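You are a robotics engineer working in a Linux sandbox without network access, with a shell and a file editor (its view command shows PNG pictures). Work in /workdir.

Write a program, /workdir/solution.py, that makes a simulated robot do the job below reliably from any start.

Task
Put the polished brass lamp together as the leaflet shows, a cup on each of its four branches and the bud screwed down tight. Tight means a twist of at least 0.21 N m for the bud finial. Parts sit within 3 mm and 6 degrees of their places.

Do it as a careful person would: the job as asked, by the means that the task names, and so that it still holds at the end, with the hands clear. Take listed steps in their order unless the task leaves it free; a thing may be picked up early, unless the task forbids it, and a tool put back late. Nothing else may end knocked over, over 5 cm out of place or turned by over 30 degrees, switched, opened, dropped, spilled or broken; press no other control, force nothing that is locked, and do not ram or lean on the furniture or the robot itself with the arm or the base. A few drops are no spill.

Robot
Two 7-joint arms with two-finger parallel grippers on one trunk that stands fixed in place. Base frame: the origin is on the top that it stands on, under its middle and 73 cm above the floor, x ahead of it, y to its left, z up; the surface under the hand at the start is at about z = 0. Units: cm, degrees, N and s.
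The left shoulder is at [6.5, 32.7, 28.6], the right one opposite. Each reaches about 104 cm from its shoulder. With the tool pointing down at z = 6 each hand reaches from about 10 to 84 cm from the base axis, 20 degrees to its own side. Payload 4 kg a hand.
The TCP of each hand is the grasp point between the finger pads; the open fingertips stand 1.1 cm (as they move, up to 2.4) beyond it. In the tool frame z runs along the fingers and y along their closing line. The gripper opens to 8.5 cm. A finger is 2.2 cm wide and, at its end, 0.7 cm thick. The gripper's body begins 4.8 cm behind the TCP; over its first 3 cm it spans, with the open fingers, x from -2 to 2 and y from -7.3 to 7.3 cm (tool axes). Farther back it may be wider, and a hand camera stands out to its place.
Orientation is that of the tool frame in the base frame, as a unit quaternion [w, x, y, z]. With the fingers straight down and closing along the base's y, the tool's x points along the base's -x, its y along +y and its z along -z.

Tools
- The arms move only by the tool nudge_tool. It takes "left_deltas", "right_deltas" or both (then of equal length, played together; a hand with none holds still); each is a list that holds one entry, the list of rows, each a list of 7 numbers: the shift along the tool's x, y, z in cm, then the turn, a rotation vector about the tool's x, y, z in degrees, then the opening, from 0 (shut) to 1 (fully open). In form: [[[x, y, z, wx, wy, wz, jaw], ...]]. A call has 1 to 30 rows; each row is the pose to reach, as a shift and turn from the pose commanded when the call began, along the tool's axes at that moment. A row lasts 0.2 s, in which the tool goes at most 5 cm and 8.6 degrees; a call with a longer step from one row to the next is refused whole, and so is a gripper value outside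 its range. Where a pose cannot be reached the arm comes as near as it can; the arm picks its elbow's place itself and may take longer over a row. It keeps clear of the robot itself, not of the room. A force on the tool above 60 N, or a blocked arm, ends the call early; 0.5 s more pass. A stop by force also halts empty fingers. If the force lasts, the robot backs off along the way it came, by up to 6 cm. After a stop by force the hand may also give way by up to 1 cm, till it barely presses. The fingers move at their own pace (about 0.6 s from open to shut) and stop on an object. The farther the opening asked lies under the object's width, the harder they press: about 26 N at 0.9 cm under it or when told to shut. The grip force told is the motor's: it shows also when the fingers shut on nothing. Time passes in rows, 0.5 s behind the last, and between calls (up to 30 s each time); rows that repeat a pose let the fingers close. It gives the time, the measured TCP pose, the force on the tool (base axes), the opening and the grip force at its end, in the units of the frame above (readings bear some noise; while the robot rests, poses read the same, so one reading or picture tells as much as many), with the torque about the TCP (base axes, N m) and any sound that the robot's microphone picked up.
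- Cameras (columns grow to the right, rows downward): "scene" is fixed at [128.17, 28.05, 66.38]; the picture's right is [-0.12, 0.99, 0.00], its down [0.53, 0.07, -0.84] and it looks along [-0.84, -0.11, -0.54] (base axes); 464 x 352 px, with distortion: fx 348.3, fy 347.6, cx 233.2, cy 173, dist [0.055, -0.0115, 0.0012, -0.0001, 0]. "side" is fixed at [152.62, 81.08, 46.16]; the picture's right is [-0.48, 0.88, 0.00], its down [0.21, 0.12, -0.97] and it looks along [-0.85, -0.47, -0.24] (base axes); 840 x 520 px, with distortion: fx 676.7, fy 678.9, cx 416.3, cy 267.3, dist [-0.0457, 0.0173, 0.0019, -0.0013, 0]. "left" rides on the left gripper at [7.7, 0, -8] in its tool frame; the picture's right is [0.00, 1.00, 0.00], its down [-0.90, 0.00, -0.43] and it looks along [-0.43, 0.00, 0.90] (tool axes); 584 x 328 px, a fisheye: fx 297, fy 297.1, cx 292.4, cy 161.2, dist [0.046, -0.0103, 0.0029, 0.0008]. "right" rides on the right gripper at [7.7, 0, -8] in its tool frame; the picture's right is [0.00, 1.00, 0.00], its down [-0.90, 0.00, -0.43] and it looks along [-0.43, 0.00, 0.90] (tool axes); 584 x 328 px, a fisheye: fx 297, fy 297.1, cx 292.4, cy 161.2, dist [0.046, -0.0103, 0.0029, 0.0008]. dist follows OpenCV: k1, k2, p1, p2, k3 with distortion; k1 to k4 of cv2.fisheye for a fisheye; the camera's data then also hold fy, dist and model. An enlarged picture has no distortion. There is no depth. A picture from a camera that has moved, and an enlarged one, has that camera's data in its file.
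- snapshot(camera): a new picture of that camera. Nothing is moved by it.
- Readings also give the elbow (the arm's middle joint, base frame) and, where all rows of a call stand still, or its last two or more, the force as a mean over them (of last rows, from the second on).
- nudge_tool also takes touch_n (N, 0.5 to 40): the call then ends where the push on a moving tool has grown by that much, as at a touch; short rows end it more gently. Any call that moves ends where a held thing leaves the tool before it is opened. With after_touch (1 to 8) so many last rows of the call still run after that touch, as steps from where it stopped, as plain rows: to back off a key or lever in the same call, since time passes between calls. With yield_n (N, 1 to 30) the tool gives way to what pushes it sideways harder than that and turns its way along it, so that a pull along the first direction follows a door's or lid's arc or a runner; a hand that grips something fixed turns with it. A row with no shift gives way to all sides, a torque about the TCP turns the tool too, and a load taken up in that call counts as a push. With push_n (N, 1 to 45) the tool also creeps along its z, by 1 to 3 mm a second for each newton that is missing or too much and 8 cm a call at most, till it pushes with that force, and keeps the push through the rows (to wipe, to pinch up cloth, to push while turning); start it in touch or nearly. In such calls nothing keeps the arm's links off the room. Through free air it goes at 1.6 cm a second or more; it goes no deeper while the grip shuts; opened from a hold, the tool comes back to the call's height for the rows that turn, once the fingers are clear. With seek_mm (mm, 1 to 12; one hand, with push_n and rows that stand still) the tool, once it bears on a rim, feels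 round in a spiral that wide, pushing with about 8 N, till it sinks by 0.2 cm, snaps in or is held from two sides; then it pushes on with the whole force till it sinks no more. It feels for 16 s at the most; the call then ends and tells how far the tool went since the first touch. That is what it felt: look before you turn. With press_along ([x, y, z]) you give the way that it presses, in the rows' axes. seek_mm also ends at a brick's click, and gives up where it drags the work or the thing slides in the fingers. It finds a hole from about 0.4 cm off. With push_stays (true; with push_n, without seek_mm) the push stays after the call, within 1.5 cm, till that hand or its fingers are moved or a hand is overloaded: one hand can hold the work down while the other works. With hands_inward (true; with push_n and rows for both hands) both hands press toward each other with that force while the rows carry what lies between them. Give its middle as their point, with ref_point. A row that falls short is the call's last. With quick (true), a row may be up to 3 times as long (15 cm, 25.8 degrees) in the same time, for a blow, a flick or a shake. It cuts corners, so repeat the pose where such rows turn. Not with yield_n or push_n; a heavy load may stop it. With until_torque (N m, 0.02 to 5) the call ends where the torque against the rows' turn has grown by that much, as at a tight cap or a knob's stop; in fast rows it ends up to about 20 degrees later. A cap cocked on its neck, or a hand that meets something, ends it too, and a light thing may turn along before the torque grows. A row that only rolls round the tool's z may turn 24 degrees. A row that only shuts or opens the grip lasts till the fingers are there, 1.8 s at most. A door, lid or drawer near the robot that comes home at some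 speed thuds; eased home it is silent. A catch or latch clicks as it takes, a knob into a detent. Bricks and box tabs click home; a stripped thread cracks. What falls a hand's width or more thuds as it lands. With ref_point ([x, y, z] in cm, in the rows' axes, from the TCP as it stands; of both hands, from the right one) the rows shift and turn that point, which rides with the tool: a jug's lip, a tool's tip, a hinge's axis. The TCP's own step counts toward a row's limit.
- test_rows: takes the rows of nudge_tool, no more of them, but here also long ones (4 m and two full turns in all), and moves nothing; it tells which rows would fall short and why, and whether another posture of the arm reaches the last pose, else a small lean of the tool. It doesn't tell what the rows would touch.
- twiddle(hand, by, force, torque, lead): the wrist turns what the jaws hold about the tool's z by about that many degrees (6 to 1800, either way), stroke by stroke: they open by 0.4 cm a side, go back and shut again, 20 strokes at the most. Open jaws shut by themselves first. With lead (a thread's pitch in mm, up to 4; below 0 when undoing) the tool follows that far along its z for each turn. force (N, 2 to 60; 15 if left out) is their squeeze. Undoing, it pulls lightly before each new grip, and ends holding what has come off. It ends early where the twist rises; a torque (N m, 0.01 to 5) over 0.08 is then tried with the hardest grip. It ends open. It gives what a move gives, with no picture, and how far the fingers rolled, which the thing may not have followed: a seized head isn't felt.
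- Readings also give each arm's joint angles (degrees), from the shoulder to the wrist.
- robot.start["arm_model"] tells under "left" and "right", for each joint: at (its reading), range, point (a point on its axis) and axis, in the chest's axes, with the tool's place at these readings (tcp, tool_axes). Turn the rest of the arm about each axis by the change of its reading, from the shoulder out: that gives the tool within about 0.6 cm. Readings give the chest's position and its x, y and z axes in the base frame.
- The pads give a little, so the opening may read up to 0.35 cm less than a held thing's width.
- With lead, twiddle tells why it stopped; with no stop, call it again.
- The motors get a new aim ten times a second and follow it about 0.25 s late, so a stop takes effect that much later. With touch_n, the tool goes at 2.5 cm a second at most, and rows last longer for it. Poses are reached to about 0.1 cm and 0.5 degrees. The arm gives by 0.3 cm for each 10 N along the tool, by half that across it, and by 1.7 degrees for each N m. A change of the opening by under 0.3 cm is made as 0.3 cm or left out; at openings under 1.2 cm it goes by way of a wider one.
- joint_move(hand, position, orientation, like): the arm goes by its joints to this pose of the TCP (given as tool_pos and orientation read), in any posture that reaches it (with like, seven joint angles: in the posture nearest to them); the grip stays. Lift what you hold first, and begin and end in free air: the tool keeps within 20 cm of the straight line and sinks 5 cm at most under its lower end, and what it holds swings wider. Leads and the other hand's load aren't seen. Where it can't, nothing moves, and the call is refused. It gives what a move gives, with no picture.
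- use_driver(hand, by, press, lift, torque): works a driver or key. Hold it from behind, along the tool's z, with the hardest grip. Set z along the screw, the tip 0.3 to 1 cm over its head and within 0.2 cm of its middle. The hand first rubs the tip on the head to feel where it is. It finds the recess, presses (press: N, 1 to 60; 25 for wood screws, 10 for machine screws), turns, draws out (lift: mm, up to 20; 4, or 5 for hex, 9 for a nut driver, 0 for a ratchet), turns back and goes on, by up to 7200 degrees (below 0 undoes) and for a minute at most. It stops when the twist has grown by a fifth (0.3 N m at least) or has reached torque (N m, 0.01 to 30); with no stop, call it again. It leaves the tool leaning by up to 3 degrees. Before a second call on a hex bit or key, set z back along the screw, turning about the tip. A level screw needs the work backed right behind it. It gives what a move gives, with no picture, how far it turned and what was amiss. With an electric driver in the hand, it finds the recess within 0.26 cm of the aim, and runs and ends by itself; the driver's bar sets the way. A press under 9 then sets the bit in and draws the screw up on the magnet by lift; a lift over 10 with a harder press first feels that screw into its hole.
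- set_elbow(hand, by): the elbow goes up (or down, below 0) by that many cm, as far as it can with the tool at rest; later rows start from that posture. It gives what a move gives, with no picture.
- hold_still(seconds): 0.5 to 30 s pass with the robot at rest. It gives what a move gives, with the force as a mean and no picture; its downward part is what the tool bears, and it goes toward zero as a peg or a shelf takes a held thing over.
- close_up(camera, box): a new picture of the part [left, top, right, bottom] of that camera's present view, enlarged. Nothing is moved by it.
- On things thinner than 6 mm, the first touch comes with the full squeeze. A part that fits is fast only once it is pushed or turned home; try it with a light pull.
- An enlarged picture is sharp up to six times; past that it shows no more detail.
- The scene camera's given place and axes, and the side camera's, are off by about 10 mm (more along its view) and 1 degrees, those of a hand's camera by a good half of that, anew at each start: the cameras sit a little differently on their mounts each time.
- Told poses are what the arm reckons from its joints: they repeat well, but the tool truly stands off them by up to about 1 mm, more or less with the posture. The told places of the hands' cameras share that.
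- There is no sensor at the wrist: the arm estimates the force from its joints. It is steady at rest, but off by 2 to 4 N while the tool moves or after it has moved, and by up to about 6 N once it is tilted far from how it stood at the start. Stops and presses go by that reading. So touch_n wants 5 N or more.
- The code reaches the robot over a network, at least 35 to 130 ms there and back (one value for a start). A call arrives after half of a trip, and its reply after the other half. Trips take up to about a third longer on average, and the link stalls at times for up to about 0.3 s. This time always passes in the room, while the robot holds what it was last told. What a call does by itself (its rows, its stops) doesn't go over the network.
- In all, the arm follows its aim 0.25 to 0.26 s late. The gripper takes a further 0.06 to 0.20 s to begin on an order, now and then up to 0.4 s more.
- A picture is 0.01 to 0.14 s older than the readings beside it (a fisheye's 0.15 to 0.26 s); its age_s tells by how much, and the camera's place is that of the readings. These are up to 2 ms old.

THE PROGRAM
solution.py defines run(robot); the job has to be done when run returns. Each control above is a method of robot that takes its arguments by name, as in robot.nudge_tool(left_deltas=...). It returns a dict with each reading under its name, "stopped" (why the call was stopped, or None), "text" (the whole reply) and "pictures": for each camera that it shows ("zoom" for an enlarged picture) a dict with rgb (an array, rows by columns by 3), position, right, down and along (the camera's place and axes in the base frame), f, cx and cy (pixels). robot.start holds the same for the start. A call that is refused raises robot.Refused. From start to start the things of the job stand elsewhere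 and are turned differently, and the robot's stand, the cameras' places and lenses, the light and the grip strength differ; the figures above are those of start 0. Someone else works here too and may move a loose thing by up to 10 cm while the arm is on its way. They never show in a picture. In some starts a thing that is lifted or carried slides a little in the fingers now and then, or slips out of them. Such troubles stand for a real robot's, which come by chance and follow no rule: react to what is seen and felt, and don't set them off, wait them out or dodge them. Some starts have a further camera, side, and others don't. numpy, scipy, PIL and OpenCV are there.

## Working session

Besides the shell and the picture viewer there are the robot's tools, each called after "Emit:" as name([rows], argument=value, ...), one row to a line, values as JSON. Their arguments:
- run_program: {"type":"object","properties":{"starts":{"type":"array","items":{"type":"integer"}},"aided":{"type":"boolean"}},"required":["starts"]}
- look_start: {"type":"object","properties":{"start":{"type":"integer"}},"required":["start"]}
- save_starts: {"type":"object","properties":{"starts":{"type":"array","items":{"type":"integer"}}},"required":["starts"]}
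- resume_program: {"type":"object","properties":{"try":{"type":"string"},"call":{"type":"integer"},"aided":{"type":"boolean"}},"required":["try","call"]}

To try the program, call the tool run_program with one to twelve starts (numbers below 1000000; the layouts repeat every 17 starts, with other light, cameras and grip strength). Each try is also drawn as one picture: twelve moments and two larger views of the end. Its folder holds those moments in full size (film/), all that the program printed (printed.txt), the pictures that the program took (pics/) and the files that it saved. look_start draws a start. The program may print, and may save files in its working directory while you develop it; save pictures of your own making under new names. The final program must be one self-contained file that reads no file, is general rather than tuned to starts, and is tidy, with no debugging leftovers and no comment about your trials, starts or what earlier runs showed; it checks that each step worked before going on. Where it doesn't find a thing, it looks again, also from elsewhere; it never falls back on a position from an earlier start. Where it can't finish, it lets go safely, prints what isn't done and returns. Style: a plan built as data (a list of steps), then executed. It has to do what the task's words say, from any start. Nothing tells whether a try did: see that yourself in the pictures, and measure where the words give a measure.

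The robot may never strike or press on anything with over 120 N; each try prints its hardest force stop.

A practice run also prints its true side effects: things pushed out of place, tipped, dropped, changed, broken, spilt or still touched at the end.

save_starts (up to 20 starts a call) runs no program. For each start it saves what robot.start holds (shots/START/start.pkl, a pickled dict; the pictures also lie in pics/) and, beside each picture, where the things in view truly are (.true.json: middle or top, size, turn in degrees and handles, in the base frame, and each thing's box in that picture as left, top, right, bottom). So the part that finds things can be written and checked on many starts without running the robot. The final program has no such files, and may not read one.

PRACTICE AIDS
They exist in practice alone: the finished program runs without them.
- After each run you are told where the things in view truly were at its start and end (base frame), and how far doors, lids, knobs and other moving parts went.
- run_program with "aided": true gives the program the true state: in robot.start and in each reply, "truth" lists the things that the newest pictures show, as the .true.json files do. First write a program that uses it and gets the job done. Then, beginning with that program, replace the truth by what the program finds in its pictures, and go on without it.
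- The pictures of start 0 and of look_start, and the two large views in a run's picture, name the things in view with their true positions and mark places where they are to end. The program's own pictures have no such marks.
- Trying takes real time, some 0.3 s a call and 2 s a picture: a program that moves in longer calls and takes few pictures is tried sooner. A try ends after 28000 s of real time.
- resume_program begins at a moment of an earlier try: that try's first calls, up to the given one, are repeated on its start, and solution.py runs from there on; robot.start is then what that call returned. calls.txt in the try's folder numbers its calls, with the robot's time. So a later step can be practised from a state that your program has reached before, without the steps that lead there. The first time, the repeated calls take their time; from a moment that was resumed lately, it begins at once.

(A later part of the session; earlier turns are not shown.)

```bash
cd /workdir; cat w/e16.py; cat w/dev.py; cat w/devtail.py; cat w/t60.py; cat w/build.sh; cat w/resume.sh; cat w/tr.sh w/tt.sh; cat w/e11.py
```

```text
import traceback
def print(*a): log('PRINT',*a)
def devrun(robot,last=99):
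    robot,job=_job(robot)
    try:
        for _ in range(len(PLAN)+8):
            if not job.left_to_do() or PLAN.index(job.left_to_do()[0])>=last: break
            step=job.left_to_do()[0]; TAG[0]=step.name; log('STEP',step.name); job.do(step); _save()
            if step is PLAN[0]: log('found',[(p.shape.name,p.middle.round(1).tolist(),round(angle(p.pose[:3,2],Z)),p.sure) for p in job.scene.loose])
        log('ALL DONE' if not job.left_to_do() else 'NOT DONE')
    except Exception:
        log(traceback.format_exc()[-1500:])
    try: job.withdraw()
    except Exception: log(traceback.format_exc()[-1500:])
    _save(); log('real',_tm.time()-_T0,'cpu',_tm.process_time(),'MB',__import__('resource').getrusage(0).ru_maxrss//1024)
def run(robot): devrun(robot)
# test: parts are stood on their heads first
_take=take; _DONE=set()
def take(stance,part):
    _take(stance,part); hand=stance.hand; sc=hand.scene
    if TAG[0] in _DONE or part.shape not in (STOUT,HUB,SLIM): return
    _DONE.add(TAG[0])
    if not set_down(hand,1): return
    G=[g for g in grips(part.shape) if angle(g.tool[:3,2],-Z)>110]; opts=[]
    for h in (hand,hand.other):
        T=Reach(h,alike(part.shape,part.pose),G,RISE,part); ok=Reach(h,rests(sc,part,2)[0][:288],T.feasible(),RISE).feasible()
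        opts+=list(islice((s for s in T.nearest() if s.grip in ok),1))
    if opts:
        s=min(opts,key=lambda s:s.cost); _take(s,part); set_down(s.hand,2) or put_away(s.hand)
    log('DROP',part.shape.name,_pp(part.pose)); part.pose=shift(part.middle*(1,1,0)+(2,1,0)); part.sure=False
    raise Trouble('stood on its head')
def run(robot): devrun(robot,8)
import sys, pickle, time, glob, json, os
os.chdir('/workdir')
_src=''.join(open(f).read() for f in sorted(glob.glob('/workdir/src/[a-z]_*.py')))
open('/workdir/w/_all.py','w').write(_src); exec(compile(_src,'/workdir/w/_all.py','exec'))
np.set_printoptions(suppress=True,linewidth=200,precision=3)
class Stub:
    def __init__(s,camera,width=8.5): s.camera=camera; s.mount=np.eye(4); s.width=width; s.gains=np.ones(3)
def mkview(p,hand):
    hand.width=p['w']; v=View(p,hand); v.p=p; return v
def oldlog(n):
    L=pickle.load(open(f'/workdir/runs/009_start{n}/log.pkl','rb')); S=[p for p in L if p['tag']=='station']
    hands={p['side']:Stub(inverse(p['T'])@told_camera(p)) for p in S}
    return [mkview(stitched([S[k+j] for j in (0,3,4,7,1,2,5,6)]),hands[S[k]['side']]) for k in range(0,len(S),8)],hands
def pp(pose): return '(%.2f %.2f %.2f) yaw %.1f tilt %.1f'%(*pose[:3,3],np.degrees(np.arctan2(pose[1,0],pose[0,0])),angle(pose[:3,2],Z))
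def draw(view,items,scale=1,crop=None,im=None):
    if im is None: im=view.rgb[:,:,::-1].copy()
    box=(0,0,*view.size)
    if crop:
        sh,pose=items[0]; c=view.pixels(apply(pose,sh.middle)); r=crop*view.f/apply(inverse(view.pose)@pose,sh.middle)[2]; box=(c[0]-r,c[1]-r,2*r,2*r)
    k=scale/box[2] if scale>10 else scale
    M=np.array([[k,0,-box[0]*k],[0,k,-box[1]*k]],float); im=cv2.warpAffine(im,M,(int(round(box[2]*k)),int(round(box[3]*k))),flags=cv2.INTER_CUBIC)
    for sh,pose in items:
        pr=Probe(view,sh,inverse(view.pose)@pose,.12,[view.fingers])
        if not pr.count: continue
        pl,tr=pr.match(np.zeros(pr.count),.03)
        for a,t in zip(pr.at,tr): cv2.circle(im,tuple(np.int32((a-box[:2])*k*16)),14,(0,255,0) if t>.2 else (255,0,255),-1,cv2.LINE_AA,4)
    return im
def tile(ims,cols,name='w/m.png'):
    h=max(i.shape[0] for i in ims); w=max(i.shape[1] for i in ims)
    ims=[cv2.copyMakeBorder(i,0,h-i.shape[0],0,w-i.shape[1],0) for i in ims]; ims+=[ims[0]*0]*(-len(ims)%cols)
    cv2.imwrite(name,np.vstack([np.hstack(ims[k:k+cols]) for k in range(0,len(ims),cols)]))
def calib(views,things,hands,rounds=((1.5,1,.6),COARSE)):
    # things: [(shape,pose,leeway)]
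    for reaches in rounds:
        def sights(x):
            x=x.reshape(-1,6); m={h:h.mount@twist(y) for h,y in zip(hands,x)}; P=[p@twist(y) for (s,p,l),y in zip(things,x[len(hands):])]
            return [(v,s,inverse(v.told@m[v.hand])@P[k],()) for k,(s,p,l) in enumerate(things) for v in views if v.holds(v.pixels(apply(p,s.middle)),-100)]
        x,sup=adjust(sights,[1,1,1,1.5,1.5,1.5]*len(hands)+[a for t in things for a in t[2]],reaches); x=x.reshape(-1,6)
        for h,y in zip(hands,x): h.mount=h.mount@twist(y)
        things=[(s,p@twist(y),l) for (s,p,l),y in zip(things,x[len(hands):])]
    return things,sup
def reshape(sightings,piece,reach=.2):
    # least-squares shifts of a piece's corners; sightings: (view,shape,pose)
    O=piece.profile if isinstance(piece,Lathe) else piece.section; n=len(O.corners); rows=[];rhs=[];ws=[]
    for v,sh,pose in sightings:
        rel=inverse(v.pose)@pose; pr=Probe(v,sh,rel,reach,[v.fingers])
        if not pr.count: continue
        pl,tr=pr.match(np.zeros(pr.count),reach*.4); P=apply(piece.back,pr.points)
        if isinstance(piece,Lathe): q=np.c_[np.hypot(P[:,0],P[:,1]),P[:,2]]; e1=unit(P*[1,1,0]); ok=np.ones(len(P),bool)
        else: q=P[:,[0,2]]; e1=P*0+X; ok=abs(P[:,1])<piece.half+1e-6
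        s=np.clip(np.einsum('nkj,kj->nk',q[:,None]-O.corners,O.sides)/np.maximum((O.sides**2).sum(1),1e-9),0,1); d=np.linalg.norm(q[:,None]-O.corners-s[...,None]*O.sides,axis=2)
        k=d.argmin(1); s=s[np.arange(len(k)),k]; ok&=d.min(1)<1e-3
        def J(e): return np.sum((v.project(apply(rel,pr.points+1e-3*e@piece.pose[:3,:3].T))-pr.at)*pr.across,1)*pr.pixel/1e-3
        j1,j2,j3=J(e1),J(P*0+Z),J(np.sign(P[:,1:2])*Y)
        for i in np.flatnonzero(ok):
            r=np.zeros(2*n+1); r[2*k[i]:2*k[i]+2]+=(1-s[i])*np.array([j1[i],j2[i]]); k2=(k[i]+1)%n; r[2*k2:2*k2+2]+=s[i]*np.array([j1[i],j2[i]])
            if isinstance(piece,Prism): r[-1]=j3[i]
            rows.append(r); rhs.append(pl[i]); ws.append(tr[i]/(tr[i]+.25))
    Jm,b,w=map(np.array,(rows,rhs,ws)); x=np.zeros(2*n+1)
    for it in range(15):
        ww=w/(1+((Jm@x-b)/.025)**2); N=(Jm.T*ww)@Jm; x=np.linalg.solve(N+np.eye(2*n+1)*.5,Jm.T@(ww*b))
    for c,d,m in zip(O.corners,x[:-1].reshape(-1,2),np.diag(N)[:-1].reshape(-1,2)): print('  ',c,'->',(c+d).round(3),m.round())
    if isinstance(piece,Prism): print('   thickness',2*(piece.half+x[-1]))
    return O.corners+x[:-1].reshape(-1,2)

def truth(n):
    out={}
    for f in sorted(glob.glob(f'/workdir/shots/{n}/pics/*.true.json')):
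        for x in json.load(open(f))['things']: out[x['name'],tuple(x['centre'])]=x
    return list(out.values())
import types
def fake(n):
    s=pickle.load(open(f'/workdir/shots/{n}/start.pkl','rb')); rb=types.SimpleNamespace(start=s); sc=Scene(); L,R=Hand(rb,'left',sc),Hand(rb,'right',sc); L.other,R.other=R,L
    return sc,L,R
def teleport(h,q): h.posture=q; h.aim=h.pose=h.arm.forward(q)[1]
SHAPES={s.name:s for s in (FOOT,STOUT,HUB,SLIM,DISH,BUD,CUP,BRANCH,LEAFLET,PARTS_BOARD,BRANCH_BOARD,POST,ARM_BASE)}
def _stream(f):
    f=open(f,'rb')
    while f.peek(1): yield pickle.load(f)
def readlog(d): return [p for f in sorted(glob.glob(f'/workdir/runs/{d}/log*.pkl')) for p in pickle.load(open(f,'rb'))]+[p for f in sorted(glob.glob(f'/workdir/runs/{d}/log*.pks')) for p in _stream(f)]
def logview(p,hand=None):
    if hand is None: hand=Stub(p['camera']); hand.mount=p["mount"]; hand.side=p["side"]; hand.gains=p.get("gains",np.ones(3))
    return mkview(dict(p,rgb=cv2.imdecode(p['png'],1)[:,:,::-1].copy()),hand)
def surveylog(d):
    L=readlog(d); hands={p['side']:Stub(p['camera']) for p in L}
    return [logview(p,hands[p['side']]) for p in L if p['tag'] in('station','foot')],hands
def calibrated(n):
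    C=pickle.load(open('w/cal11.pkl','rb'))[n]; V,hands=surveylog(f'011_start{n}')
    for s,h in hands.items(): h.mount=C[0][s]; h.side=s
    return V,hands,[Thing(SHAPES[k],p) for k,p in C[1]]
DBG=lambda *a: None
TN={'stout lamp stem':STOUT,'branch hub':HUB,'slim lamp stem':SLIM,'crown dish':DISH,'lamp branch':BRANCH,'wick cup':CUP,'bud finial':BUD}
def scene_of(V,F):
    sc=Scene(); pl=Overhead(V[:6]); [pl.clear(f) for f in F]; sc.table=pl.table(); sc.lamp=F[:1]; sc.fixtures=F[1:]; sc.floor=.12; return sc
def compare(n,P):
    out=[]; left=list(P)
    for x in truth(n):
        if x['name'] in TN:
            c=[p for p in left if p.shape is TN[x['name']]]
            if not c: out.append('MISSING '+x['name']+str(x['centre'])); continue
            p=min(c,key=lambda p:np.linalg.norm(p.middle-x['centre'])); d=np.linalg.norm(p.middle-x['centre']); dt=angle(p.pose[:3,2],Z)-x['tilt']
            if d<3: left.remove(p)
            if d>.4 or abs(dt)>6: out.append('%s %s d %.1f tilt %.0f/%d'%(x['name'],x['centre'],d,dt+x['tilt'],x['tilt']))
    return out+['EXTRA %s %s'%(p.shape.name,p.middle.round(1)) for p in left]
def world(n):
    sc,L,R=fake(n); C=pickle.load(open('w/cal11.pkl','rb'))[n]; F=[Thing(SHAPES[k],p) for k,p in C[1]]
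    F[1].berth=.3; F[2].berth=F[3].berth=GRAZE; sc.lamp=F[:1]; sc.fixtures=F[1:]; sc.floor=GRAZE
    sc.loose=[Thing(SHAPES[k],sc.rested(SHAPES[k],p)) for k,p in pickle.load(open(f'w/parts{n}.pkl','rb'))]
    for h in (L,R): teleport(h,h.home)
    return sc,L,R
def log(*a): print(*a)
def _pp(p): return '(%.2f %.2f %.2f) z[%.2f %.2f %.2f] x[%.2f %.2f %.2f]'%(*p[:3,3],*p[:3,2],*p[:3,0])
def offline(run,call):
    # the job at a checkpoint, with the arms where the trace last had them
    import re
    g=globals(); src=open('/workdir/w/devtail.py').read(); exec(src[src.index('_SH='):src.index('def _job')],g)
    st=pickle.load(open(f'runs/{run}/ckpt.pkl','rb'))[call]; rb=types.SimpleNamespace(start=pickle.load(open('shots/0/start.pkl','rb')),Refused=KeyError,n=0)
    job=_restore(rb,st)
    for h,d in zip(job.hands,st['hands']):
        q=[l for l in open(f'runs/{run}/trace.txt') if re.match(r'   #\d+ \S+ joint '+h.side[0],l) and int(l.split()[0][1:])<=call][-1]
        q=np.array(eval(re.search(r'q (\[.*?\])',q).group(1)),float); o,s=h.arm.solve(h.aim[None]); h.posture=d.get('posture',o[0][abs(o[0]-q).sum(1).argmin()]); h.pose=h.aim; h.width=h.grip.width if h.held else h.opening
    return job
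def survey22(n,perturb=None):
    # the views of run 022 with fresh mounts; perturb: (true mounts, new true mounts) by side
    L=readlog(f'022_start{n}'); hands={p['side']:Stub(p['camera']) for p in L}; V=[]
    for s,h in hands.items(): h.side=s
    for p in L:
        if not np.allclose(p['mount'],np.eye(4)): break
        V.append(logview(p,hands[p['side']]))
    return V,[hands['left'],hands['right']]
def truefoot(n): return np.array([x for x in truth(n%17) if x['name']=='lamp foot'][0]['centre'][:2])
def viewsupport(v,shape,pose,reach=.12):
    pr=Probe(v,shape,inverse(v.pose)@pose,reach,[v.fingers])
    return pr.match(np.zeros(pr.count),.2*reach)[1].mean() if pr.count>12 else np.nan
QUIET=[0]
def log(*a): QUIET[0] or print(*a)
# ---- development logging (not part of the final program)
import pickle as _pk, time as _tm
np.set_printoptions(suppress=True, linewidth=200, precision=2)
_F=open('trace.txt','w',buffering=1)
def log(*a): _F.write(' '.join(map(str,a))+'\n')
_LOG=[]; _T0=_tm.time(); TAG=['']
_vi=View.__init__
def _vinit(self,picture,hand):
    _vi(self,picture,hand); self.n=len(_LOG); _LOG.append(0)
    _store(dict({k:v for k,v in picture.items() if k!='rgb'},png=cv2.imencode('.jpg',picture['rgb'][:,:,::-1],[cv2.IMWRITE_JPEG_QUALITY,98,cv2.IMWRITE_JPEG_SAMPLING_FACTOR,cv2.IMWRITE_JPEG_SAMPLING_FACTOR_444])[1],side=hand.side,gains=hand.gains,w=hand.width,T=hand.pose,q=hand.posture,camera=hand.camera,mount=hand.mount,tag=TAG[0],
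        things=[(t.shape.name,t.pose) for t in hand.scene.things()],held=hand.held and (hand.held.shape.name,hand.hold)))
View.__init__=_vinit
def _store(d):
    with open('log%d.pks'%((len(_LOG)-1)//100),'ab') as f: _pk.dump(d,f)
def _save(): pass
def _pp(p): return '(%.2f %.2f %.2f) z[%.2f %.2f %.2f] x[%.2f %.2f %.2f]'%(*p[:3,3],*p[:3,2],*p[:3,0])
class _Robot:
    def __init__(s,r): s._r=r; s.start=r.start; s.Refused=r.Refused; s.n=0
    def __getattr__(s,name):
        f=getattr(s._r,name)
        def g(**kw):
            s.n+=1
            try: r=f(**kw)
            except Exception as e:
                log('   #%d'%s.n,name,'REFUSED',e,{k:np.round(v,1).tolist() if isinstance(v,list) and name=='joint_move' else '' for k,v in kw.items()}); raise
            if name not in('close_up','snapshot','hold_still','test_rows'):
                side=kw.get('hand') or ('left' if 'left_deltas' in kw else 'right'); o={k:v for k,v in kw.items() if k not in('hand','position','orientation','like') and 'deltas' not in k}
                extra=np.round(kw[side+'_deltas'][0][-1],2).tolist() if name=='nudge_tool' else ''
                if name=='joint_move': extra='q %s dq %.0f'%(np.round(r[side+'_joint angles']).astype(int).tolist(),abs(np.array(r[side+'_joint angles'])-kw['like']).max())
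                known=('clock','left','right','chest'); rest=' | '.join(l for l in r['text'].split('\n') if l and not l.startswith(known))
                log('   #%d %.0fs/%.0f'%(s.n,r['clock'],_tm.time()-_T0),name[:5],side[0],extra,o or '','->',r[side+'_tool_pos'],'F',r[side+'_wrist_force'],'w',r[side+'_grip_width'],rest.replace('the commanded pose now lies on the row\'s line, as far along as the tool got','').replace('the force on the tool changed by as much as was asked','TOUCH')[:500])
            s.last=r; return r
        return g
_SH={s.name:s for s in (FOOT,STOUT,HUB,SLIM,DISH,BUD,CUP,BRANCH,LEAFLET,PARTS_BOARD,BRANCH_BOARD)}
_CK={}; _RESUME=None
def _checkpoint(job):
    if not job.built: return
    sc=job.scene; allt=sc.fixtures+sc.lamp+sc.loose; ix=lambda t: None if t is None else allt.index(t)
    gi=lambda h: h.held and grips(h.held.shape).index(h.grip)
    st=dict(things=[(t.shape.name,t.pose,t.berth,[ix(r) for r in t.riders],t.sure) for t in allt],counts=(len(sc.fixtures),len(sc.lamp)),table=sc.table.corners,floor=sc.floor,
        built={k:ix(t) for k,t in job.built.items()},failed=job.failed,
        hands=[dict(lens={k:v for k,v in h.lens.items() if k!='rgb'},size=h.lens['rgb'].shape,held=ix(h.held),grip=gi(h),**{k:getattr(h,k) for k in ('camera','mount','gains','aim','opening','hold','posture')}) for h in job.hands])
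    n=job.hands[0].robot.n; _CK[n]=st; log('CHECKPOINT',n); _pk.dump(_CK,open('ckpt.pkl','wb'))
def _restore(robot,st):
    robot.start=dict(robot.start,pictures={s:dict(h['lens'],rgb=np.zeros(h['size'],np.uint8)) for s,h in zip(('left','right'),st['hands'])})
    job=Job(robot); sc=job.scene; allt=[Thing(_SH[n],p,b,[],su) for n,p,b,r,su in st['things']]
    for t,e in zip(allt,st['things']): t.riders=[allt[k] for k in e[3]]
    a,b=st['counts']; sc.fixtures,sc.lamp,sc.loose=allt[:a],allt[a:a+b],allt[a+b:]; sc.table=Outline(st['table']); sc.floor=st['floor']
    job.built={k:allt[i] for k,i in st['built'].items()}; job.failed=st['failed']
    for h,d in zip(job.hands,st['hands']):
        for k in ('camera','mount','aim','opening','hold'): setattr(h,k,d[k])
        h.gains=d.get('gains',np.ones(3))
        if d['held'] is not None: h.held=allt[d['held']]; h.grip=grips(h.held.shape)[d['grip']]
    return job
def _job(robot):
    robot=_Robot(robot)
    if _RESUME is None: return robot,Job(robot)
    import base64
    n,st=_pk.loads(base64.b64decode(_RESUME)); robot.n=n
    r=robot._r.hold_still(seconds=.5); robot.n+=1; robot.start=r
    return robot,_restore(robot,st)
def brass_share(view, shape, pose, screens):
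    eye=view.pose[:3,3]; pts=apply(pose,shape.skin[::4]); at=view.pixels(pts); keep=view.holds(at,2)
    for sh,p in [(view.fingers[0],view.pose@view.fingers[1]),*((t.shape,t.pose) for t in screens)]:
        b=inverse(p); keep[keep]=~sh.hides(apply(b,pts[keep]),apply(b,eye),.05)
    return view.sample(at[keep][None])[...,3].mean()/255 if keep.any() else 0
def hook(*a): pass
def hook2(*a): pass
exec(open('w/dev.py').read())
def pick(d,ns):
    out={}
    for n in ns:
        for k,p in enumerate(_stream(f'runs/{d}/log{n//100}.pks')):
            if k==n%100: out[n]=p; break
    return out
if __name__=='__main__':
    d=sys.argv[1]; ns=list(map(int,sys.argv[2:])); P=pick(d,ns); ims=[]
    for n in ns:
        v=logview(P[n]); im=v.rgb[:,:,::-1].copy(); k=440/max(im.shape[:2]); im=cv2.resize(im,None,fx=k,fy=k,interpolation=cv2.INTER_AREA); cv2.putText(im,str(n),(5,20),0,.6,(0,0,255),2); ims.append(im)
    tile(ims,3)
#!/bin/bash
# build.sh [experiment file]: development build with logging; build.sh final: the final program
cd /workdir
if [ "$1" == final ]; then cat src/[a-z]_*.py | grep -v '#DEV$' > solution.py; else cat src/[a-z]_*.py w/devtail.py $1 > solution.py; fi
python -c "import ast;ast.parse(open('/workdir/solution.py').read())" && wc -l solution.py
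#!/bin/bash
# resume.sh experiment run call
cd /workdir; w/build.sh $1
python - <<PY
import pickle,base64
ck=pickle.load(open('runs/$2/ckpt.pkl','rb')); print(list(ck))
open('solution.py','a').write('\n_RESUME=%r\n'%base64.b64encode(pickle.dumps(($3,ck[$3]))))
PY
#!/bin/bash
# tr.sh run: the outline of a trace
grep -aE '^(STEP|TROUBLE|ALL|real|   take|   seated|      (short|pushed|twiddle|lamp|crown)|Trace|[A-Za-z<_>.]*(Error|Trouble)|PRINT Giv)|REFUSED' /workdir/runs/$1/trace.txt | sed -E 's/ z\[[^]]*\] x\[[^]]*\]//; s/ tool \[.*//; s/ +/ /g' | cut -c1-${2:-110} | tr '\n' '|' | sed 's/|STEP/\nSTEP/g'; echo
#!/bin/bash
# tt.sh RUN: troubles only, for each start of a run
for d in /workdir/runs/$1_start*; do echo -n "${d##*start}: "; awk '/^STEP/{s=substr($0,6)} /^TROUBLE/{t=substr($0,9); if(s t==p) n++; else {if(n)printf "x%d ",n+1; n=0; printf "| %s: %s ",s,t}; p=s t} /^PRINT the/{printf "| %s: (%s) ",s,substr($0,7)} /pushed/{printf "| %s: push %s ",s,$2} /REFUSED/{r++} /^(ALL|NOT) DONE|^Traceback|Error/{e=e" "$0} /^real/{z=sprintf("real %d cpu %d MB %d",$2,$4,$6)} END{if(n)printf "x%d ",n+1; print "|| refused",r+0,e,z}' $d/trace.txt | sed 's/ the / /g' | cut -c1-${2:-900}; done
import traceback
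def print(*a): log('PRINT',*a)
def devrun(robot,last=99):
    robot,job=_job(robot)
    try:
        for _ in range(len(PLAN)+8):
            if not job.left_to_do() or PLAN.index(job.left_to_do()[0])>=last: break
            step=job.left_to_do()[0]; TAG[0]=step.name; log('STEP',step.name); job.do(step); _save()
            if step is PLAN[0]: log('found',[(p.shape.name,p.middle.round(1).tolist(),round(angle(p.pose[:3,2],Z)),p.sure) for p in job.scene.loose])
        log('ALL DONE' if not job.left_to_do() else 'NOT DONE')
    except Exception:
        log(traceback.format_exc()[-1500:])
    try: job.withdraw()
    except Exception: log(traceback.format_exc()[-1500:])
    _save(); log('real',_tm.time()-_T0,'cpu',_tm.process_time(),'MB',__import__('resource').getrusage(0).ru_maxrss//1024)
def run(robot): devrun(robot)
```

```bash
cd /workdir; for n in 102 103 105 108; do echo == $n; grep -anE '^(STEP|DROP|TROUBLE|   take|PRINT Giv|NOT|ALL)' runs/033_start$n/trace.txt | cut -c1-170 | head -40; done; tail -8 runs/033_start103/trace.txt | cut -c1-250
```

```text
== 102
1:STEP foot
32:STEP stout stem
45:   take left (40.06 36.66 0.80) z[-0.00 -0.00 1.00] x[1.00 0.00 0.00] lean 60 w 4.25 cost 2.3 tool [-0.43 -0.75 -0.5 ]
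85:DROP stout stem (45.01 -5.98 4.08) z[-0.00 0.00 -1.00] x[0.97 0.26 -0.00]
87:TROUBLE stood on its head
93:   take right (45.02 -5.98 0.00) z[-0.00 -0.00 1.00] x[1.00 0.00 0.00] lean 60 w 4.25 cost 1.5 tool [-0.61  0.61 -0.5 ]
154:TROUBLE the stout stem did not find its way in
216:TROUBLE the stout stem did not find its way in
272:TROUBLE the stout stem did not find its way in
332:TROUBLE the stout stem did not find its way in
387:TROUBLE the stout stem did not find its way in
447:TROUBLE the stout stem did not find its way in
504:TROUBLE the stout stem did not find its way in
564:TROUBLE the stout stem did not find its way in
627:TROUBLE the stout stem did not find its way in
687:TROUBLE the stout stem did not find its way in
744:TROUBLE the stout stem did not find its way in
805:TROUBLE the stout stem did not find its way in
864:TROUBLE the stout stem did not find its way in
923:TROUBLE the stout stem did not find its way in
953:TROUBLE the stout stem has turned in the fingers
1005:TROUBLE the stout stem did not find its way in
1065:TROUBLE the stout stem did not find its way in
1122:TROUBLE the stout stem did not find its way in
== 103
1:STEP foot
32:STEP stout stem
48:   take right (40.32 -18.35 0.80) z[-0.00 -0.00 1.00] x[1.00 0.00 0.00] lean 60 w 4.25 cost 2.1 tool [ 0.22 -0.84 -0.5 ]
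88:DROP stout stem (47.94 11.96 4.02) z[0.00 0.00 -1.00] x[1.00 0.00 0.00]
90:TROUBLE stood on its head
95:   take left (47.98 11.99 0.00) z[-0.00 -0.00 1.00] x[1.00 0.00 0.00] lean 60 w 4.25 cost 2.0 tool [-0.43 -0.75 -0.5 ]
108:TROUBLE the stout stem has left the fingers
114:   take left (40.99 8.13 0.00) z[0.00 0.00 1.00] x[1.00 0.00 -0.00] lean 60 w 4.25 cost 2.1 tool [-0.61 -0.61 -0.5 ]
160:STEP hub
162:   take left (28.83 -17.26 0.80) z[0.00 0.00 1.00] x[0.97 0.25 -0.00] lean 50 w 5.8 cost 3.6 tool [-0.67 -0.38 -0.64]
200:DROP hub (48.05 12.07 2.01) z[-0.02 -0.04 -1.00] x[-0.00 -1.00 0.04]
202:TROUBLE stood on its head
207:   take left (47.95 11.96 0.00) z[-0.00 0.00 1.00] x[0.77 0.64 -0.00] lean 40 w 5.8 cost 3.8 tool [ 0.06  0.64 -0.77]
215:TROUBLE the hub has shifted
217:   take right (47.99 11.93 0.00) z[-0.00 -0.00 1.00] x[0.67 0.74 0.00] lean 50 w 5.8 cost 3.9 tool [ 0.68 -0.35 -0.64]
269:TROUBLE the hub did not go home
310:STEP branch 1
312:   take left (32.87 21.81 2.61) z[-0.01 -0.20 0.98] x[-0.06 -0.98 -0.20] lean 20 w 0.7 cost 4.1 tool [ 0.03  0.53 -0.85]
375:TROUBLE the branch did not find its way in
431:TROUBLE the branch did not find its way in
488:TROUBLE the branch did not find its way in
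549:TROUBLE the branch did not find its way in
610:TROUBLE the branch did not find its way in
669:TROUBLE the branch did not find its way in
728:TROUBLE the branch did not find its way in
789:TROUBLE the branch did not find its way in
844:TROUBLE the branch did not find its way in
866:TROUBLE the branch or the lamp has shifted
877:   take left (50.03 11.17 2.24) z[0.05 0.20 0.98] x[0.25 0.95 -0.20] lean 10 w 0.7 cost 5.1 tool [-0.09 -0.36 -0.93]
939:TROUBLE the branch did not find its way in
999:TROUBLE the branch did not find its way in
1062:TROUBLE the branch did not find its way in
1121:TROUBLE the branch did not find its way in
1186:TROUBLE the branch did not find its way in
1247:TROUBLE the branch did not find its way in
1270:TROUBLE the branch or the lamp has shifted
== 105
1:STEP foot
32:STEP stout stem
40:   take left (38.21 37.42 0.80) z[-0.00 0.00 1.00] x[1.00 0.00 0.00] lean 60 w 4.25 cost 2.2 tool [-0.43 -0.75 -0.5 ]
79:DROP stout stem (45.03 0.03 3.98) z[0.00 0.00 -1.00] x[0.26 -0.97 -0.00]
81:TROUBLE stood on its head
87:   take right (44.99 0.09 0.00) z[0.00 0.00 1.00] x[1.00 0.00 -0.00] lean 60 w 4.25 cost 1.5 tool [-0.61  0.61 -0.5 ]
94:TROUBLE the stout stem is not where it was
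100:   take right (42.06 -8.88 0.00) z[0.00 0.00 1.00] x[1.00 0.00 -0.00] lean 60 w 4.25 cost 1.7 tool [-0.61  0.61 -0.5 ]
160:STEP hub
162:   take right (43.12 28.59 0.80) z[-0.00 -0.00 1.00] x[0.65 0.76 0.00] lean 40 w 5.8 cost 3.6 tool [-0.36  0.53 -0.77]
199:DROP hub (45.56 -0.45 2.94) z[-0.50 0.87 0.05] x[0.74 0.45 -0.50]
201:TROUBLE stood on its head
208:   take right (45.53 -0.46 2.89) z[-0.52 0.86 0.01] x[-0.44 -0.26 -0.86] lean 75 w 5.8 cost 2.5 tool [ 0.13 -0.21 -0.97]
252:STEP branch 1
254:   take left (12.94 -18.19 2.56) z[-0.25 -0.19 0.95] x[-0.76 -0.57 -0.32] lean 20 w 0.7 cost 9.6 tool [-0.02 -0.01 -1.  ]
277:   take right (45.96 3.43 2.04) z[0.10 -0.19 0.98] x[0.50 -0.84 -0.21] lean 20 w 0.7 cost 6.6 tool [-0.26  0.46 -0.85]
323:STEP branch 2
325:   take left (26.40 -11.16 1.22) z[0.42 -0.91 0.00] x[0.91 0.42 -0.01] lean 90 w 1.02 cost 11.1 tool [-0.01 -0.01 -1.  ]
384:STEP branch 3
386:   take right (11.62 7.06 0.45) z[-0.62 -0.79 0.01] x[0.79 -0.61 0.06] lean 90 w 1.02 cost 11.8 tool [ 0.04 -0.05 -1.  ]
447:STEP branch 4
449:   take left (13.10 -22.11 1.21) z[0.11 -0.99 0.01] x[0.99 0.11 0.00] lean 90 w 1.02 cost 12.3 tool [ 0.   -0.01 -1.  ]
508:STEP slim stem
510:   take left (57.07 17.78 0.80) z[-0.00 0.00 1.00] x[1.00 -0.00 0.00] lean 30 w 2.6 cost 1.4 tool [-0.13 -0.48 -0.87]
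553:NOT DONE
== 108
1:STEP foot
32:STEP stout stem
42:   take left (41.63 -18.93 0.80) z[-0.00 -0.00 1.00] x[1.00 0.00 0.00] lean 60 w 4.25 cost 3.1 tool [-0.22 -0.84 -0.5 ]
83:DROP stout stem (47.99 8.97 4.01) z[0.00 0.00 -1.00] x[0.71 -0.71 -0.00]
85:TROUBLE stood on its head
92:   take left (47.99 9.02 4.02) z[0.01 0.01 -1.00] x[-1.00 -0.00 -0.01] lean 120 w 4.25 cost 38.7 tool [-0.52 -0.69 -0.51]
112:   take left (47.98 8.99 4.00) z[-0.00 -0.00 -1.00] x[-1.00 -0.00 0.00] lean 120 w 4.25 cost 39.4 tool [ 0.37  0.78 -0.5 ]
133:   take left (49.09 10.51 1.98) z[-0.48 -0.88 -0.00] x[-0.76 0.41 0.50] lean 75 w 4.25 cost 3.6 tool [ 0.13  0.23 -0.97]
178:STEP hub
180:   take left (28.43 -16.99 0.80) z[0.00 0.00 1.00] x[0.47 0.88 -0.00] lean 40 w 5.8 cost 3.8 tool [-0.55 -0.34 -0.77]
220:DROP hub (48.02 9.08 2.04) z[-0.03 -0.03 -1.00] x[-0.87 -0.50 0.04]
222:TROUBLE stood on its head
228:   take left (47.97 9.03 0.00) z[-0.00 -0.00 1.00] x[0.87 0.50 0.00] lean 40 w 5.8 cost 3.8 tool [-0.32 -0.56 -0.77]
261:TROUBLE the hub is not seen in the fingers
272:   take right (48.04 9.02 -0.26) z[-0.00 -0.00 1.00] x[0.96 0.29 0.00] lean 50 w 5.8 cost 4.6 tool [ 0.56 -0.52 -0.64]
321:TROUBLE the hub is not seen on its seat
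330:STEP branch 1
332:   take left (31.91 40.67 2.59) z[0.16 -0.28 0.95] x[0.48 -0.82 -0.32] lean 20 w 0.7 cost 2.2 tool [-0.31  0.54 -0.78]
396:TROUBLE the branch did not find its way in
458:TROUBLE the branch did not find its way in
524:TROUBLE the branch did not find its way in
595:TROUBLE the branch did not find its way in
661:TROUBLE the branch did not find its way in
724:TROUBLE the branch did not find its way in
788:TROUBLE the branch did not find its way in
853:TROUBLE the branch did not find its way in
874:TROUBLE the branch or the lamp has shifted
885:   take left (45.20 9.23 2.00) z[0.13 0.15 0.98] x[0.70 0.69 -0.20] lean 20 w 0.7 cost 4.8 tool [-0.36 -0.38 -0.85]
928:TROUBLE the branch has turned in the fingers
933:TROUBLE there is no place for the branch
936:TROUBLE there is no place for the branch
939:TROUBLE there is no place for the branch
942:TROUBLE there is no place for the branch
945:TROUBLE there is no place for the branch
948:TROUBLE there is no place for the branch
951:TROUBLE there is no place for the branch
   #1435 2325s/3935 joint l q [19, -4, 3, 97, 13, 86, 24] dq 2  -> [36.08, 31.6, 38.72] F [-0.2, -0.5, -1.7] w 0.81 
   #1436 joint_move REFUSED it found no way there; nothing moved {'hand': '', 'position': [52.8, 14.5, 12.0], 'orientation': [0.0, 1.0, -0.1, 0.0], 'like': [21.1, 36.3, 0.0, 92.2, -0.7, 50.0, -5.7]}
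   #1437 2326s/3937 joint l q [20, -4, 2, 93, 14, 86, 24] dq 1  -> [38.1, 30.3, 41.43] F [1.8, 2.1, -2.6] w 0.81 
   #1438 joint_move REFUSED it found no way there; nothing moved {'hand': '', 'position': [52.8, 14.5, 12.0], 'orientation': [0.0, 1.0, -0.1, 0.0], 'like': [21.1, 36.3, 0.0, 92.2, -0.7, 50.0, -5.7]}
PRINT there is no place for the branch
   #1439 2329s/3941 joint r q [-8, 35, -21, 53, 1, 107, 60] dq 2  -> [52.6, -27.79, 36.09] F [0.6, 0.1, 0.5] w 8.52 
   #1440 2331s/3945 joint r q [-45, -4, 4, 82, 0, 102, 49] dq 5  -> [23.98, -54.0, 46.03] F [1.9, 0.1, 0.4] w 8.52 
real 3945.060331583023 cpu 152.577358279 MB 474
```

```bash
cd /workdir; sed -n 83,125p runs/033_start102/trace.txt | cut -c1-200; echo; sed -n 198,232p runs/033_start103/trace.txt | cut -c1-200
```

```text
   #144 291s/377 nudge r [0.0, 0.0, -8.0, 0.0, 0.0, 0.0, 0.68]  -> [50.83, -11.83, 6.66] F [2.2, -0.3, 4.7] w 5.76 
      locate stout stem [-0.01 -0.03  0.02  0.31 -0.06  0.  ] support 0.57 brass 0.96 [45.01 -5.98  4.08] v 33
DROP stout stem (45.01 -5.98 4.08) z[-0.00 0.00 -1.00] x[0.97 0.26 -0.00]
PRINT stout stem: stood on its head
TROUBLE stood on its head
CHECKPOINT 146
   #147 294s/381 nudge r [0.0, 0.0, 0.0, 0.0, 0.0, 0.0, 1.0]  -> [50.83, -11.78, 6.72] F [2.3, -0.9, 3.8] w 8.51 
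   #148 296s/383 joint r q [1, 44, -4, 73, -31, 88, 152] dq 4  -> [50.93, -13.81, 21.28] F [1.6, -0.1, 3.5] w 8.51 
   #151 303s/390 joint r q [36, 52, 9, 60, -6, 92, 45] dq 0  -> [48.35, -6.53, 14.66] F [-0.3, -4.1, 1.2] w 8.51 
   #152 310s/395 joint r q [71, 60, 23, 47, 18, 97, -61] dq 0  -> [45.98, 7.71, 19.38] F [-2.4, -1.3, 0.5] w 8.51 
   take right (45.02 -5.98 0.00) z[-0.00 -0.00 1.00] x[1.00 0.00 0.00] lean 60 w 4.25 cost 1.5 tool [-0.61  0.61 -0.5 ]
   #155 315s/404 nudge r [0.0, 0.0, 0.0, 0.0, 0.0, 0.0, 0.68]  -> [45.97, 7.71, 19.37] F [-2.3, -1.4, 0.5] w 5.82 
   #156 321s/410 joint r q [36, 40, 6, 65, -10, 96, 42] dq 1  -> [42.89, -4.32, 23.83] F [-0.7, 0.1, 1.7] w 5.82 
   #157 327s/415 joint r q [3, 70, 1, 61, -41, 97, 146] dq 1  -> [50.17, -11.18, 6.82] F [2.1, 0.4, 4.9] w 5.82 
      locate stout stem [-0.08  0.08  0.04  2.05  2.29  0.07] support 0.32 brass 0.95 [44.94 -5.9   0.04] v 36
   #160 330s/418 nudge r [0.0, 0.01, 4.5, 0.06, 0.0, -0.04, 0.68]  -> [47.45, -8.4, 4.59] F [4.2, -0.4, 5.4] w 5.82 
      locate stout stem [-0.03  0.01  0.24  2.48  2.35  0.01] support 0.32 brass 0.93 [44.99 -5.96  0.24] v 37
   #163 332s/421 nudge r [-0.05, -0.01, 0.92, 0.01, 0.0, -0.01, 0.68]  -> [46.88, -7.86, 4.02] F [2.7, -0.8, 5.0] w 5.82 
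   #164 334s/422 nudge r [0.0, 0.0, 2.5, 0.0, 0.0, 0.0, 0.68] {'touch_n': 8} -> [45.34, -6.32, 2.81] F [4.3, -1.7, 5.0] w 5.82 
   #165 335s/424 nudge r [0.0, 0.0, 0.0, 0.0, 0.0, 0.0, 0.0]  -> [45.34, -6.33, 2.81] F [4.1, -2.0, 5.4] w 4.0 
   #166 337s/427 nudge r [6.06, -0.0, -3.5, 0.0, 0.0, 0.0, 0.0]  -> [45.28, -6.33, 9.86] F [0.9, 1.4, -1.0] w 4.0 
      measure 1 stout stem [ 0.32 -0.07 -0.37 -0.09  3.46 -0.15] support 0.51 [44.96 -6.06  7.51] v 38
CHECKPOINT 168
   #169 340s/431 joint r q [6, 56, -2, 75, -42, 93, 142] dq 2  -> [45.28, -6.32, 15.85] F [0.6, 0.1, 1.3] w 4.0 
   #170 342s/434 joint r q [32, 45, 0, 73, -48, 95, 129] dq 0  -> [32.57, 10.39, 26.07] F [1.6, -1.5, 2.1] w 4.0 
      measure 1 stout stem [0.04 0.02 0.14 0.19 2.61 0.27] support 0.45 [32.11 10.6  23.67] v 39
   #173 344s/438 nudge l [0.0, 0.0, 0.0, 0.0, 0.0, 0.0, 1.0]  -> [24.01, 53.96, 46.02] F [0.0, 2.9, 0.7] w 8.51 
   #174 355s/451 joint l q [-22, 30, 2, 112, -32, 84, -141] dq 2  -> [32.32, 26.88, 21.32] F [2.6, 0.0, 4.3] w 8.51 
      locate foot [ 0.22 -0.03  0.    0.01 -0.04  0.  ] support 0.49 brass 0.88 [32.52 10.43  0.  ] v 40
      locate foot [ 0.01  0.    0.    0.03 -0.05  0.  ] support 0.49 brass 0.88 [32.53 10.43  0.01] v 40
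   #177 357s/455 nudge r [-1.55, 0.04, 0.64, -0.31, -2.61, -0.19, 0.0]  -> [32.91, 10.22, 24.38] F [1.4, 0.0, 1.3] w 4.0 
      measure 1 stout stem [0.01 0.01 0.01 0.08 0.1  0.11] support 0.46 [32.5  10.41 22.03] v 41
   #181 373s/476 joint l q [-13, -29, 1, 141, -36, 71, 139] dq 4  -> [19.17, 18.4, 28.0] F [1.3, -1.4, 0.6] w 8.51 
      locate foot [ 0.    0.02  0.02  0.07 -0.02  0.  ] support 0.49 brass 0.00 [32.53 10.45  0.03] v 42
      locate foot [-0.05  0.07  0.    0.05  0.12 -0.  ] support 0.41 brass 0.38 [32.49 10.51  0.01] v 44
      locate foot [-0.    0.    0.    0.    0.01  0.  ] support 0.45 brass 0.31 [32.53 10.44  0.01] v 44
      locate foot [ 0.   -0.   -0.    0.02 -0.    0.  ] support 0.49 brass 0.03 [32.53 10.44  0.  ] v 42
      locate foot [-0.    0.   -0.    0.    0.01 -0.  ] support 0.40 brass 0.31 [32.53 10.44  0.01] v 44
      measure 2 stout stem [ -0.36   0.16   0.01  -0.4  -10.15  -0.7 ] support 0.16 [33.14 10.26 21.69] v 44
   #185 378s/488 nudge r [-0.9, -0.01, 0.63, -0.09, -0.1, -0.1, 0.0]  -> [32.87, 10.28, 23.29] F [0.3, -1.2, 0.9] w 4.0 
   #186 379s/489 nudge r [-0.02, -0.02, -0.03, 0.0, 0.0, 0.0, 0.0]  -> [32.87, 10.17, 23.33] F [0.5, -0.9, 1.2] w 4.0 
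   #187 380s/490 nudge r [0.01, 0.08, 0.02, 0.0, 0.0, 0.0, 0.0]  -> [32.97, 10.32, 23.23] F [0.4, -0.7, 0.7] w 4.0 
   #188 381s/492 nudge r [-7.51, -0.05, 5.49, 0.0, -0.0, -0.0, 0.0] {'touch_n': 6} -> [32.9, 10.33, 23.08] F [0.6, 0.2, 1.4] w 4.0 stopped in row 3 (right hand): TOUCH; 

   #263 472s/563 nudge l [-0.0, 0.0, -8.0, 0.0, 0.0, 0.0, 0.87]  -> [44.51, 5.23, 6.09] F [0.9, 1.3, -1.3] w 7.44 
      locate hub [-0.07 -0.05 -0.05 -1.24  2.09  0.08] support 0.48 brass 0.97 [48.05 12.07  2.01] v 60
DROP hub (48.05 12.07 2.01) z[-0.02 -0.04 -1.00] x[-0.00 -1.00 0.04]
PRINT hub: stood on its head
TROUBLE stood on its head
CHECKPOINT 265
   #266 474s/565 nudge l [0.0, 0.0, 0.0, 0.0, 0.0, 0.0, 1.0]  -> [44.53, 5.27, 6.04] F [1.1, 1.3, -1.3] w 8.52 
   #267 475s/567 joint l q [68, 58, 2, 69, 43, 96, -140] dq 2  -> [43.01, 0.23, 16.21] F [0.7, 1.5, -1.9] w 8.52 
   #270 480s/571 joint l q [46, 12, -1, 125, 51, 37, -140] dq 1  -> [42.54, 14.38, 20.81] F [1.2, 0.5, -0.5] w 8.52 
   take left (47.95 11.96 0.00) z[-0.00 0.00 1.00] x[0.77 0.64 -0.00] lean 40 w 5.8 cost 3.8 tool [ 0.06  0.64 -0.77]
   #273 485s/578 nudge l [0.0, 0.0, 0.0, 0.0, 0.0, 0.0, 0.87]  -> [42.54, 14.35, 20.79] F [1.1, 0.3, -0.5] w 7.44 
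   #274 488s/580 joint l q [50, 58, 1, 68, 27, 85, -144] dq 1  -> [47.44, 6.16, 8.91] F [0.3, 0.6, -2.4] w 7.44 
      locate hub [-0.   -0.07 -0.2  -0.64  0.61  4.01] support 0.40 brass 0.89 [47.99 11.91 -0.2 ] v 63
   #277 491s/583 nudge l [-0.02, 0.25, 4.48, 2.58, 0.0, -3.07, 0.87]  -> [47.89, 8.98, 5.44] F [0.7, 0.5, -0.7] w 7.44 
      locate hub [-0.01 -0.   -0.24 -0.38  0.48  4.2 ] support 0.43 brass 0.96 [47.99 11.92 -0.24] v 64
   #280 493s/586 nudge l [0.04, -0.45, -4.47, -2.58, -0.0, 3.07, 0.87]  -> [47.38, 6.1, 8.95] F [-0.9, 1.0, -2.0] w 7.44 
PRINT hub: the hub has shifted
TROUBLE the hub has shifted
CHECKPOINT 280
   take right (47.99 11.93 0.00) z[-0.00 -0.00 1.00] x[0.67 0.74 0.00] lean 50 w 5.8 cost 3.9 tool [ 0.68 -0.35 -0.64]
   #281 496s/589 joint l q [50, 53, 1, 66, 27, 91, -141] dq 1  -> [47.42, 6.07, 15.12] F [-0.4, 0.3, -2.4] w 7.44 
   #282 501s/594 joint l q [0, 24, 0, 74, 14, 97, -46] dq 0  -> [46.57, 40.15, 33.28] F [0.1, 1.1, -2.4] w 7.44 
   #283 507s/599 joint l q [-48, -4, 2, 82, 0, 102, 49] dq 2  -> [24.04, 54.01, 46.01] F [0.6, 0.1, -1.5] w 7.44 
   #284 508s/600 nudge r [0.0, 0.0, 0.0, 0.0, 0.0, 0.0, 0.87]  -> [23.98, -53.95, 45.98] F [0.3, -0.9, 1.5] w 7.44 
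   #285 513s/604 joint r q [16, 26, 2, 76, 25, 89, -38] dq 0  -> [51.75, -35.33, 32.63] F [0.6, -0.9, 0.0] w 7.44 
   #286 518s/608 joint r q [77, 56, 3, 69, 48, 75, -124] dq 3  -> [41.62, 15.1, 13.75] F [-0.2, -0.8, 0.4] w 7.44 
   #287 519s/609 joint r q [77, 62, 2, 70, 50, 72, -129] dq 2  -> [41.67, 15.11, 7.75] F [-0.3, -0.8, 1.0] w 7.44 
      locate hub [-0.01  0.06 -0.29  0.26  0.03  2.85] support 0.42 brass 0.95 [47.93 11.96 -0.29] v 65
   #290 522s/611 nudge r [-0.04, 0.18, 4.46, 2.18, -0.0, -1.83, 0.87]  -> [44.6, 13.37, 4.92] F [-0.7, 0.0, 0.9] w 7.44 
      locate hub [ 0.01 -0.   -0.31  0.14  0.03  1.98] support 0.40 brass 0.95 [47.94 11.97 -0.31] v 66
   #293 524s/614 nudge r [0.01, 0.09, 1.01, 1.52, -0.0, -1.27, 0.87]  -> [45.33, 13.05, 4.19] F [-0.8, -0.8, -0.2] w 7.44 
   #294 526s/616 nudge r [0.0, 0.0, 2.5, 0.0, 0.0, 0.0, 0.87] {'touch_n': 8} -> [47.1, 12.31, 2.63] F [0.1, -1.6, 1.4] w 7.44 
   #295 527s/617 nudge r [0.0, 0.0, 0.0, 0.0, 0.0, 0.0, 0.0]  -> [47.08, 12.36, 2.61] F [-0.5, -1.5, 1.2] w 5.76 
   #296 529s/620 nudge r [5.36, -0.0, -4.5, 0.0, 0.0, 0.0, 0.0]  -> [47.01, 12.29, 9.61] F [1.8, -1.7, -3.7] w 5.76 
      measure 1 hub [-0.37  0.04  0.26 -0.1   2.15 -0.07] support 0.40 [47.94 11.85  6.51] v 67
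```

```bash
cd /workdir; python w/t60.py 033_start102 33 34 35 36 37 38 41 43 45; cp w/m.png w/m2.png; python w/t60.py 033_start103 60 61 62 63 64 65 66 67 68
```

```text
(no output)
```

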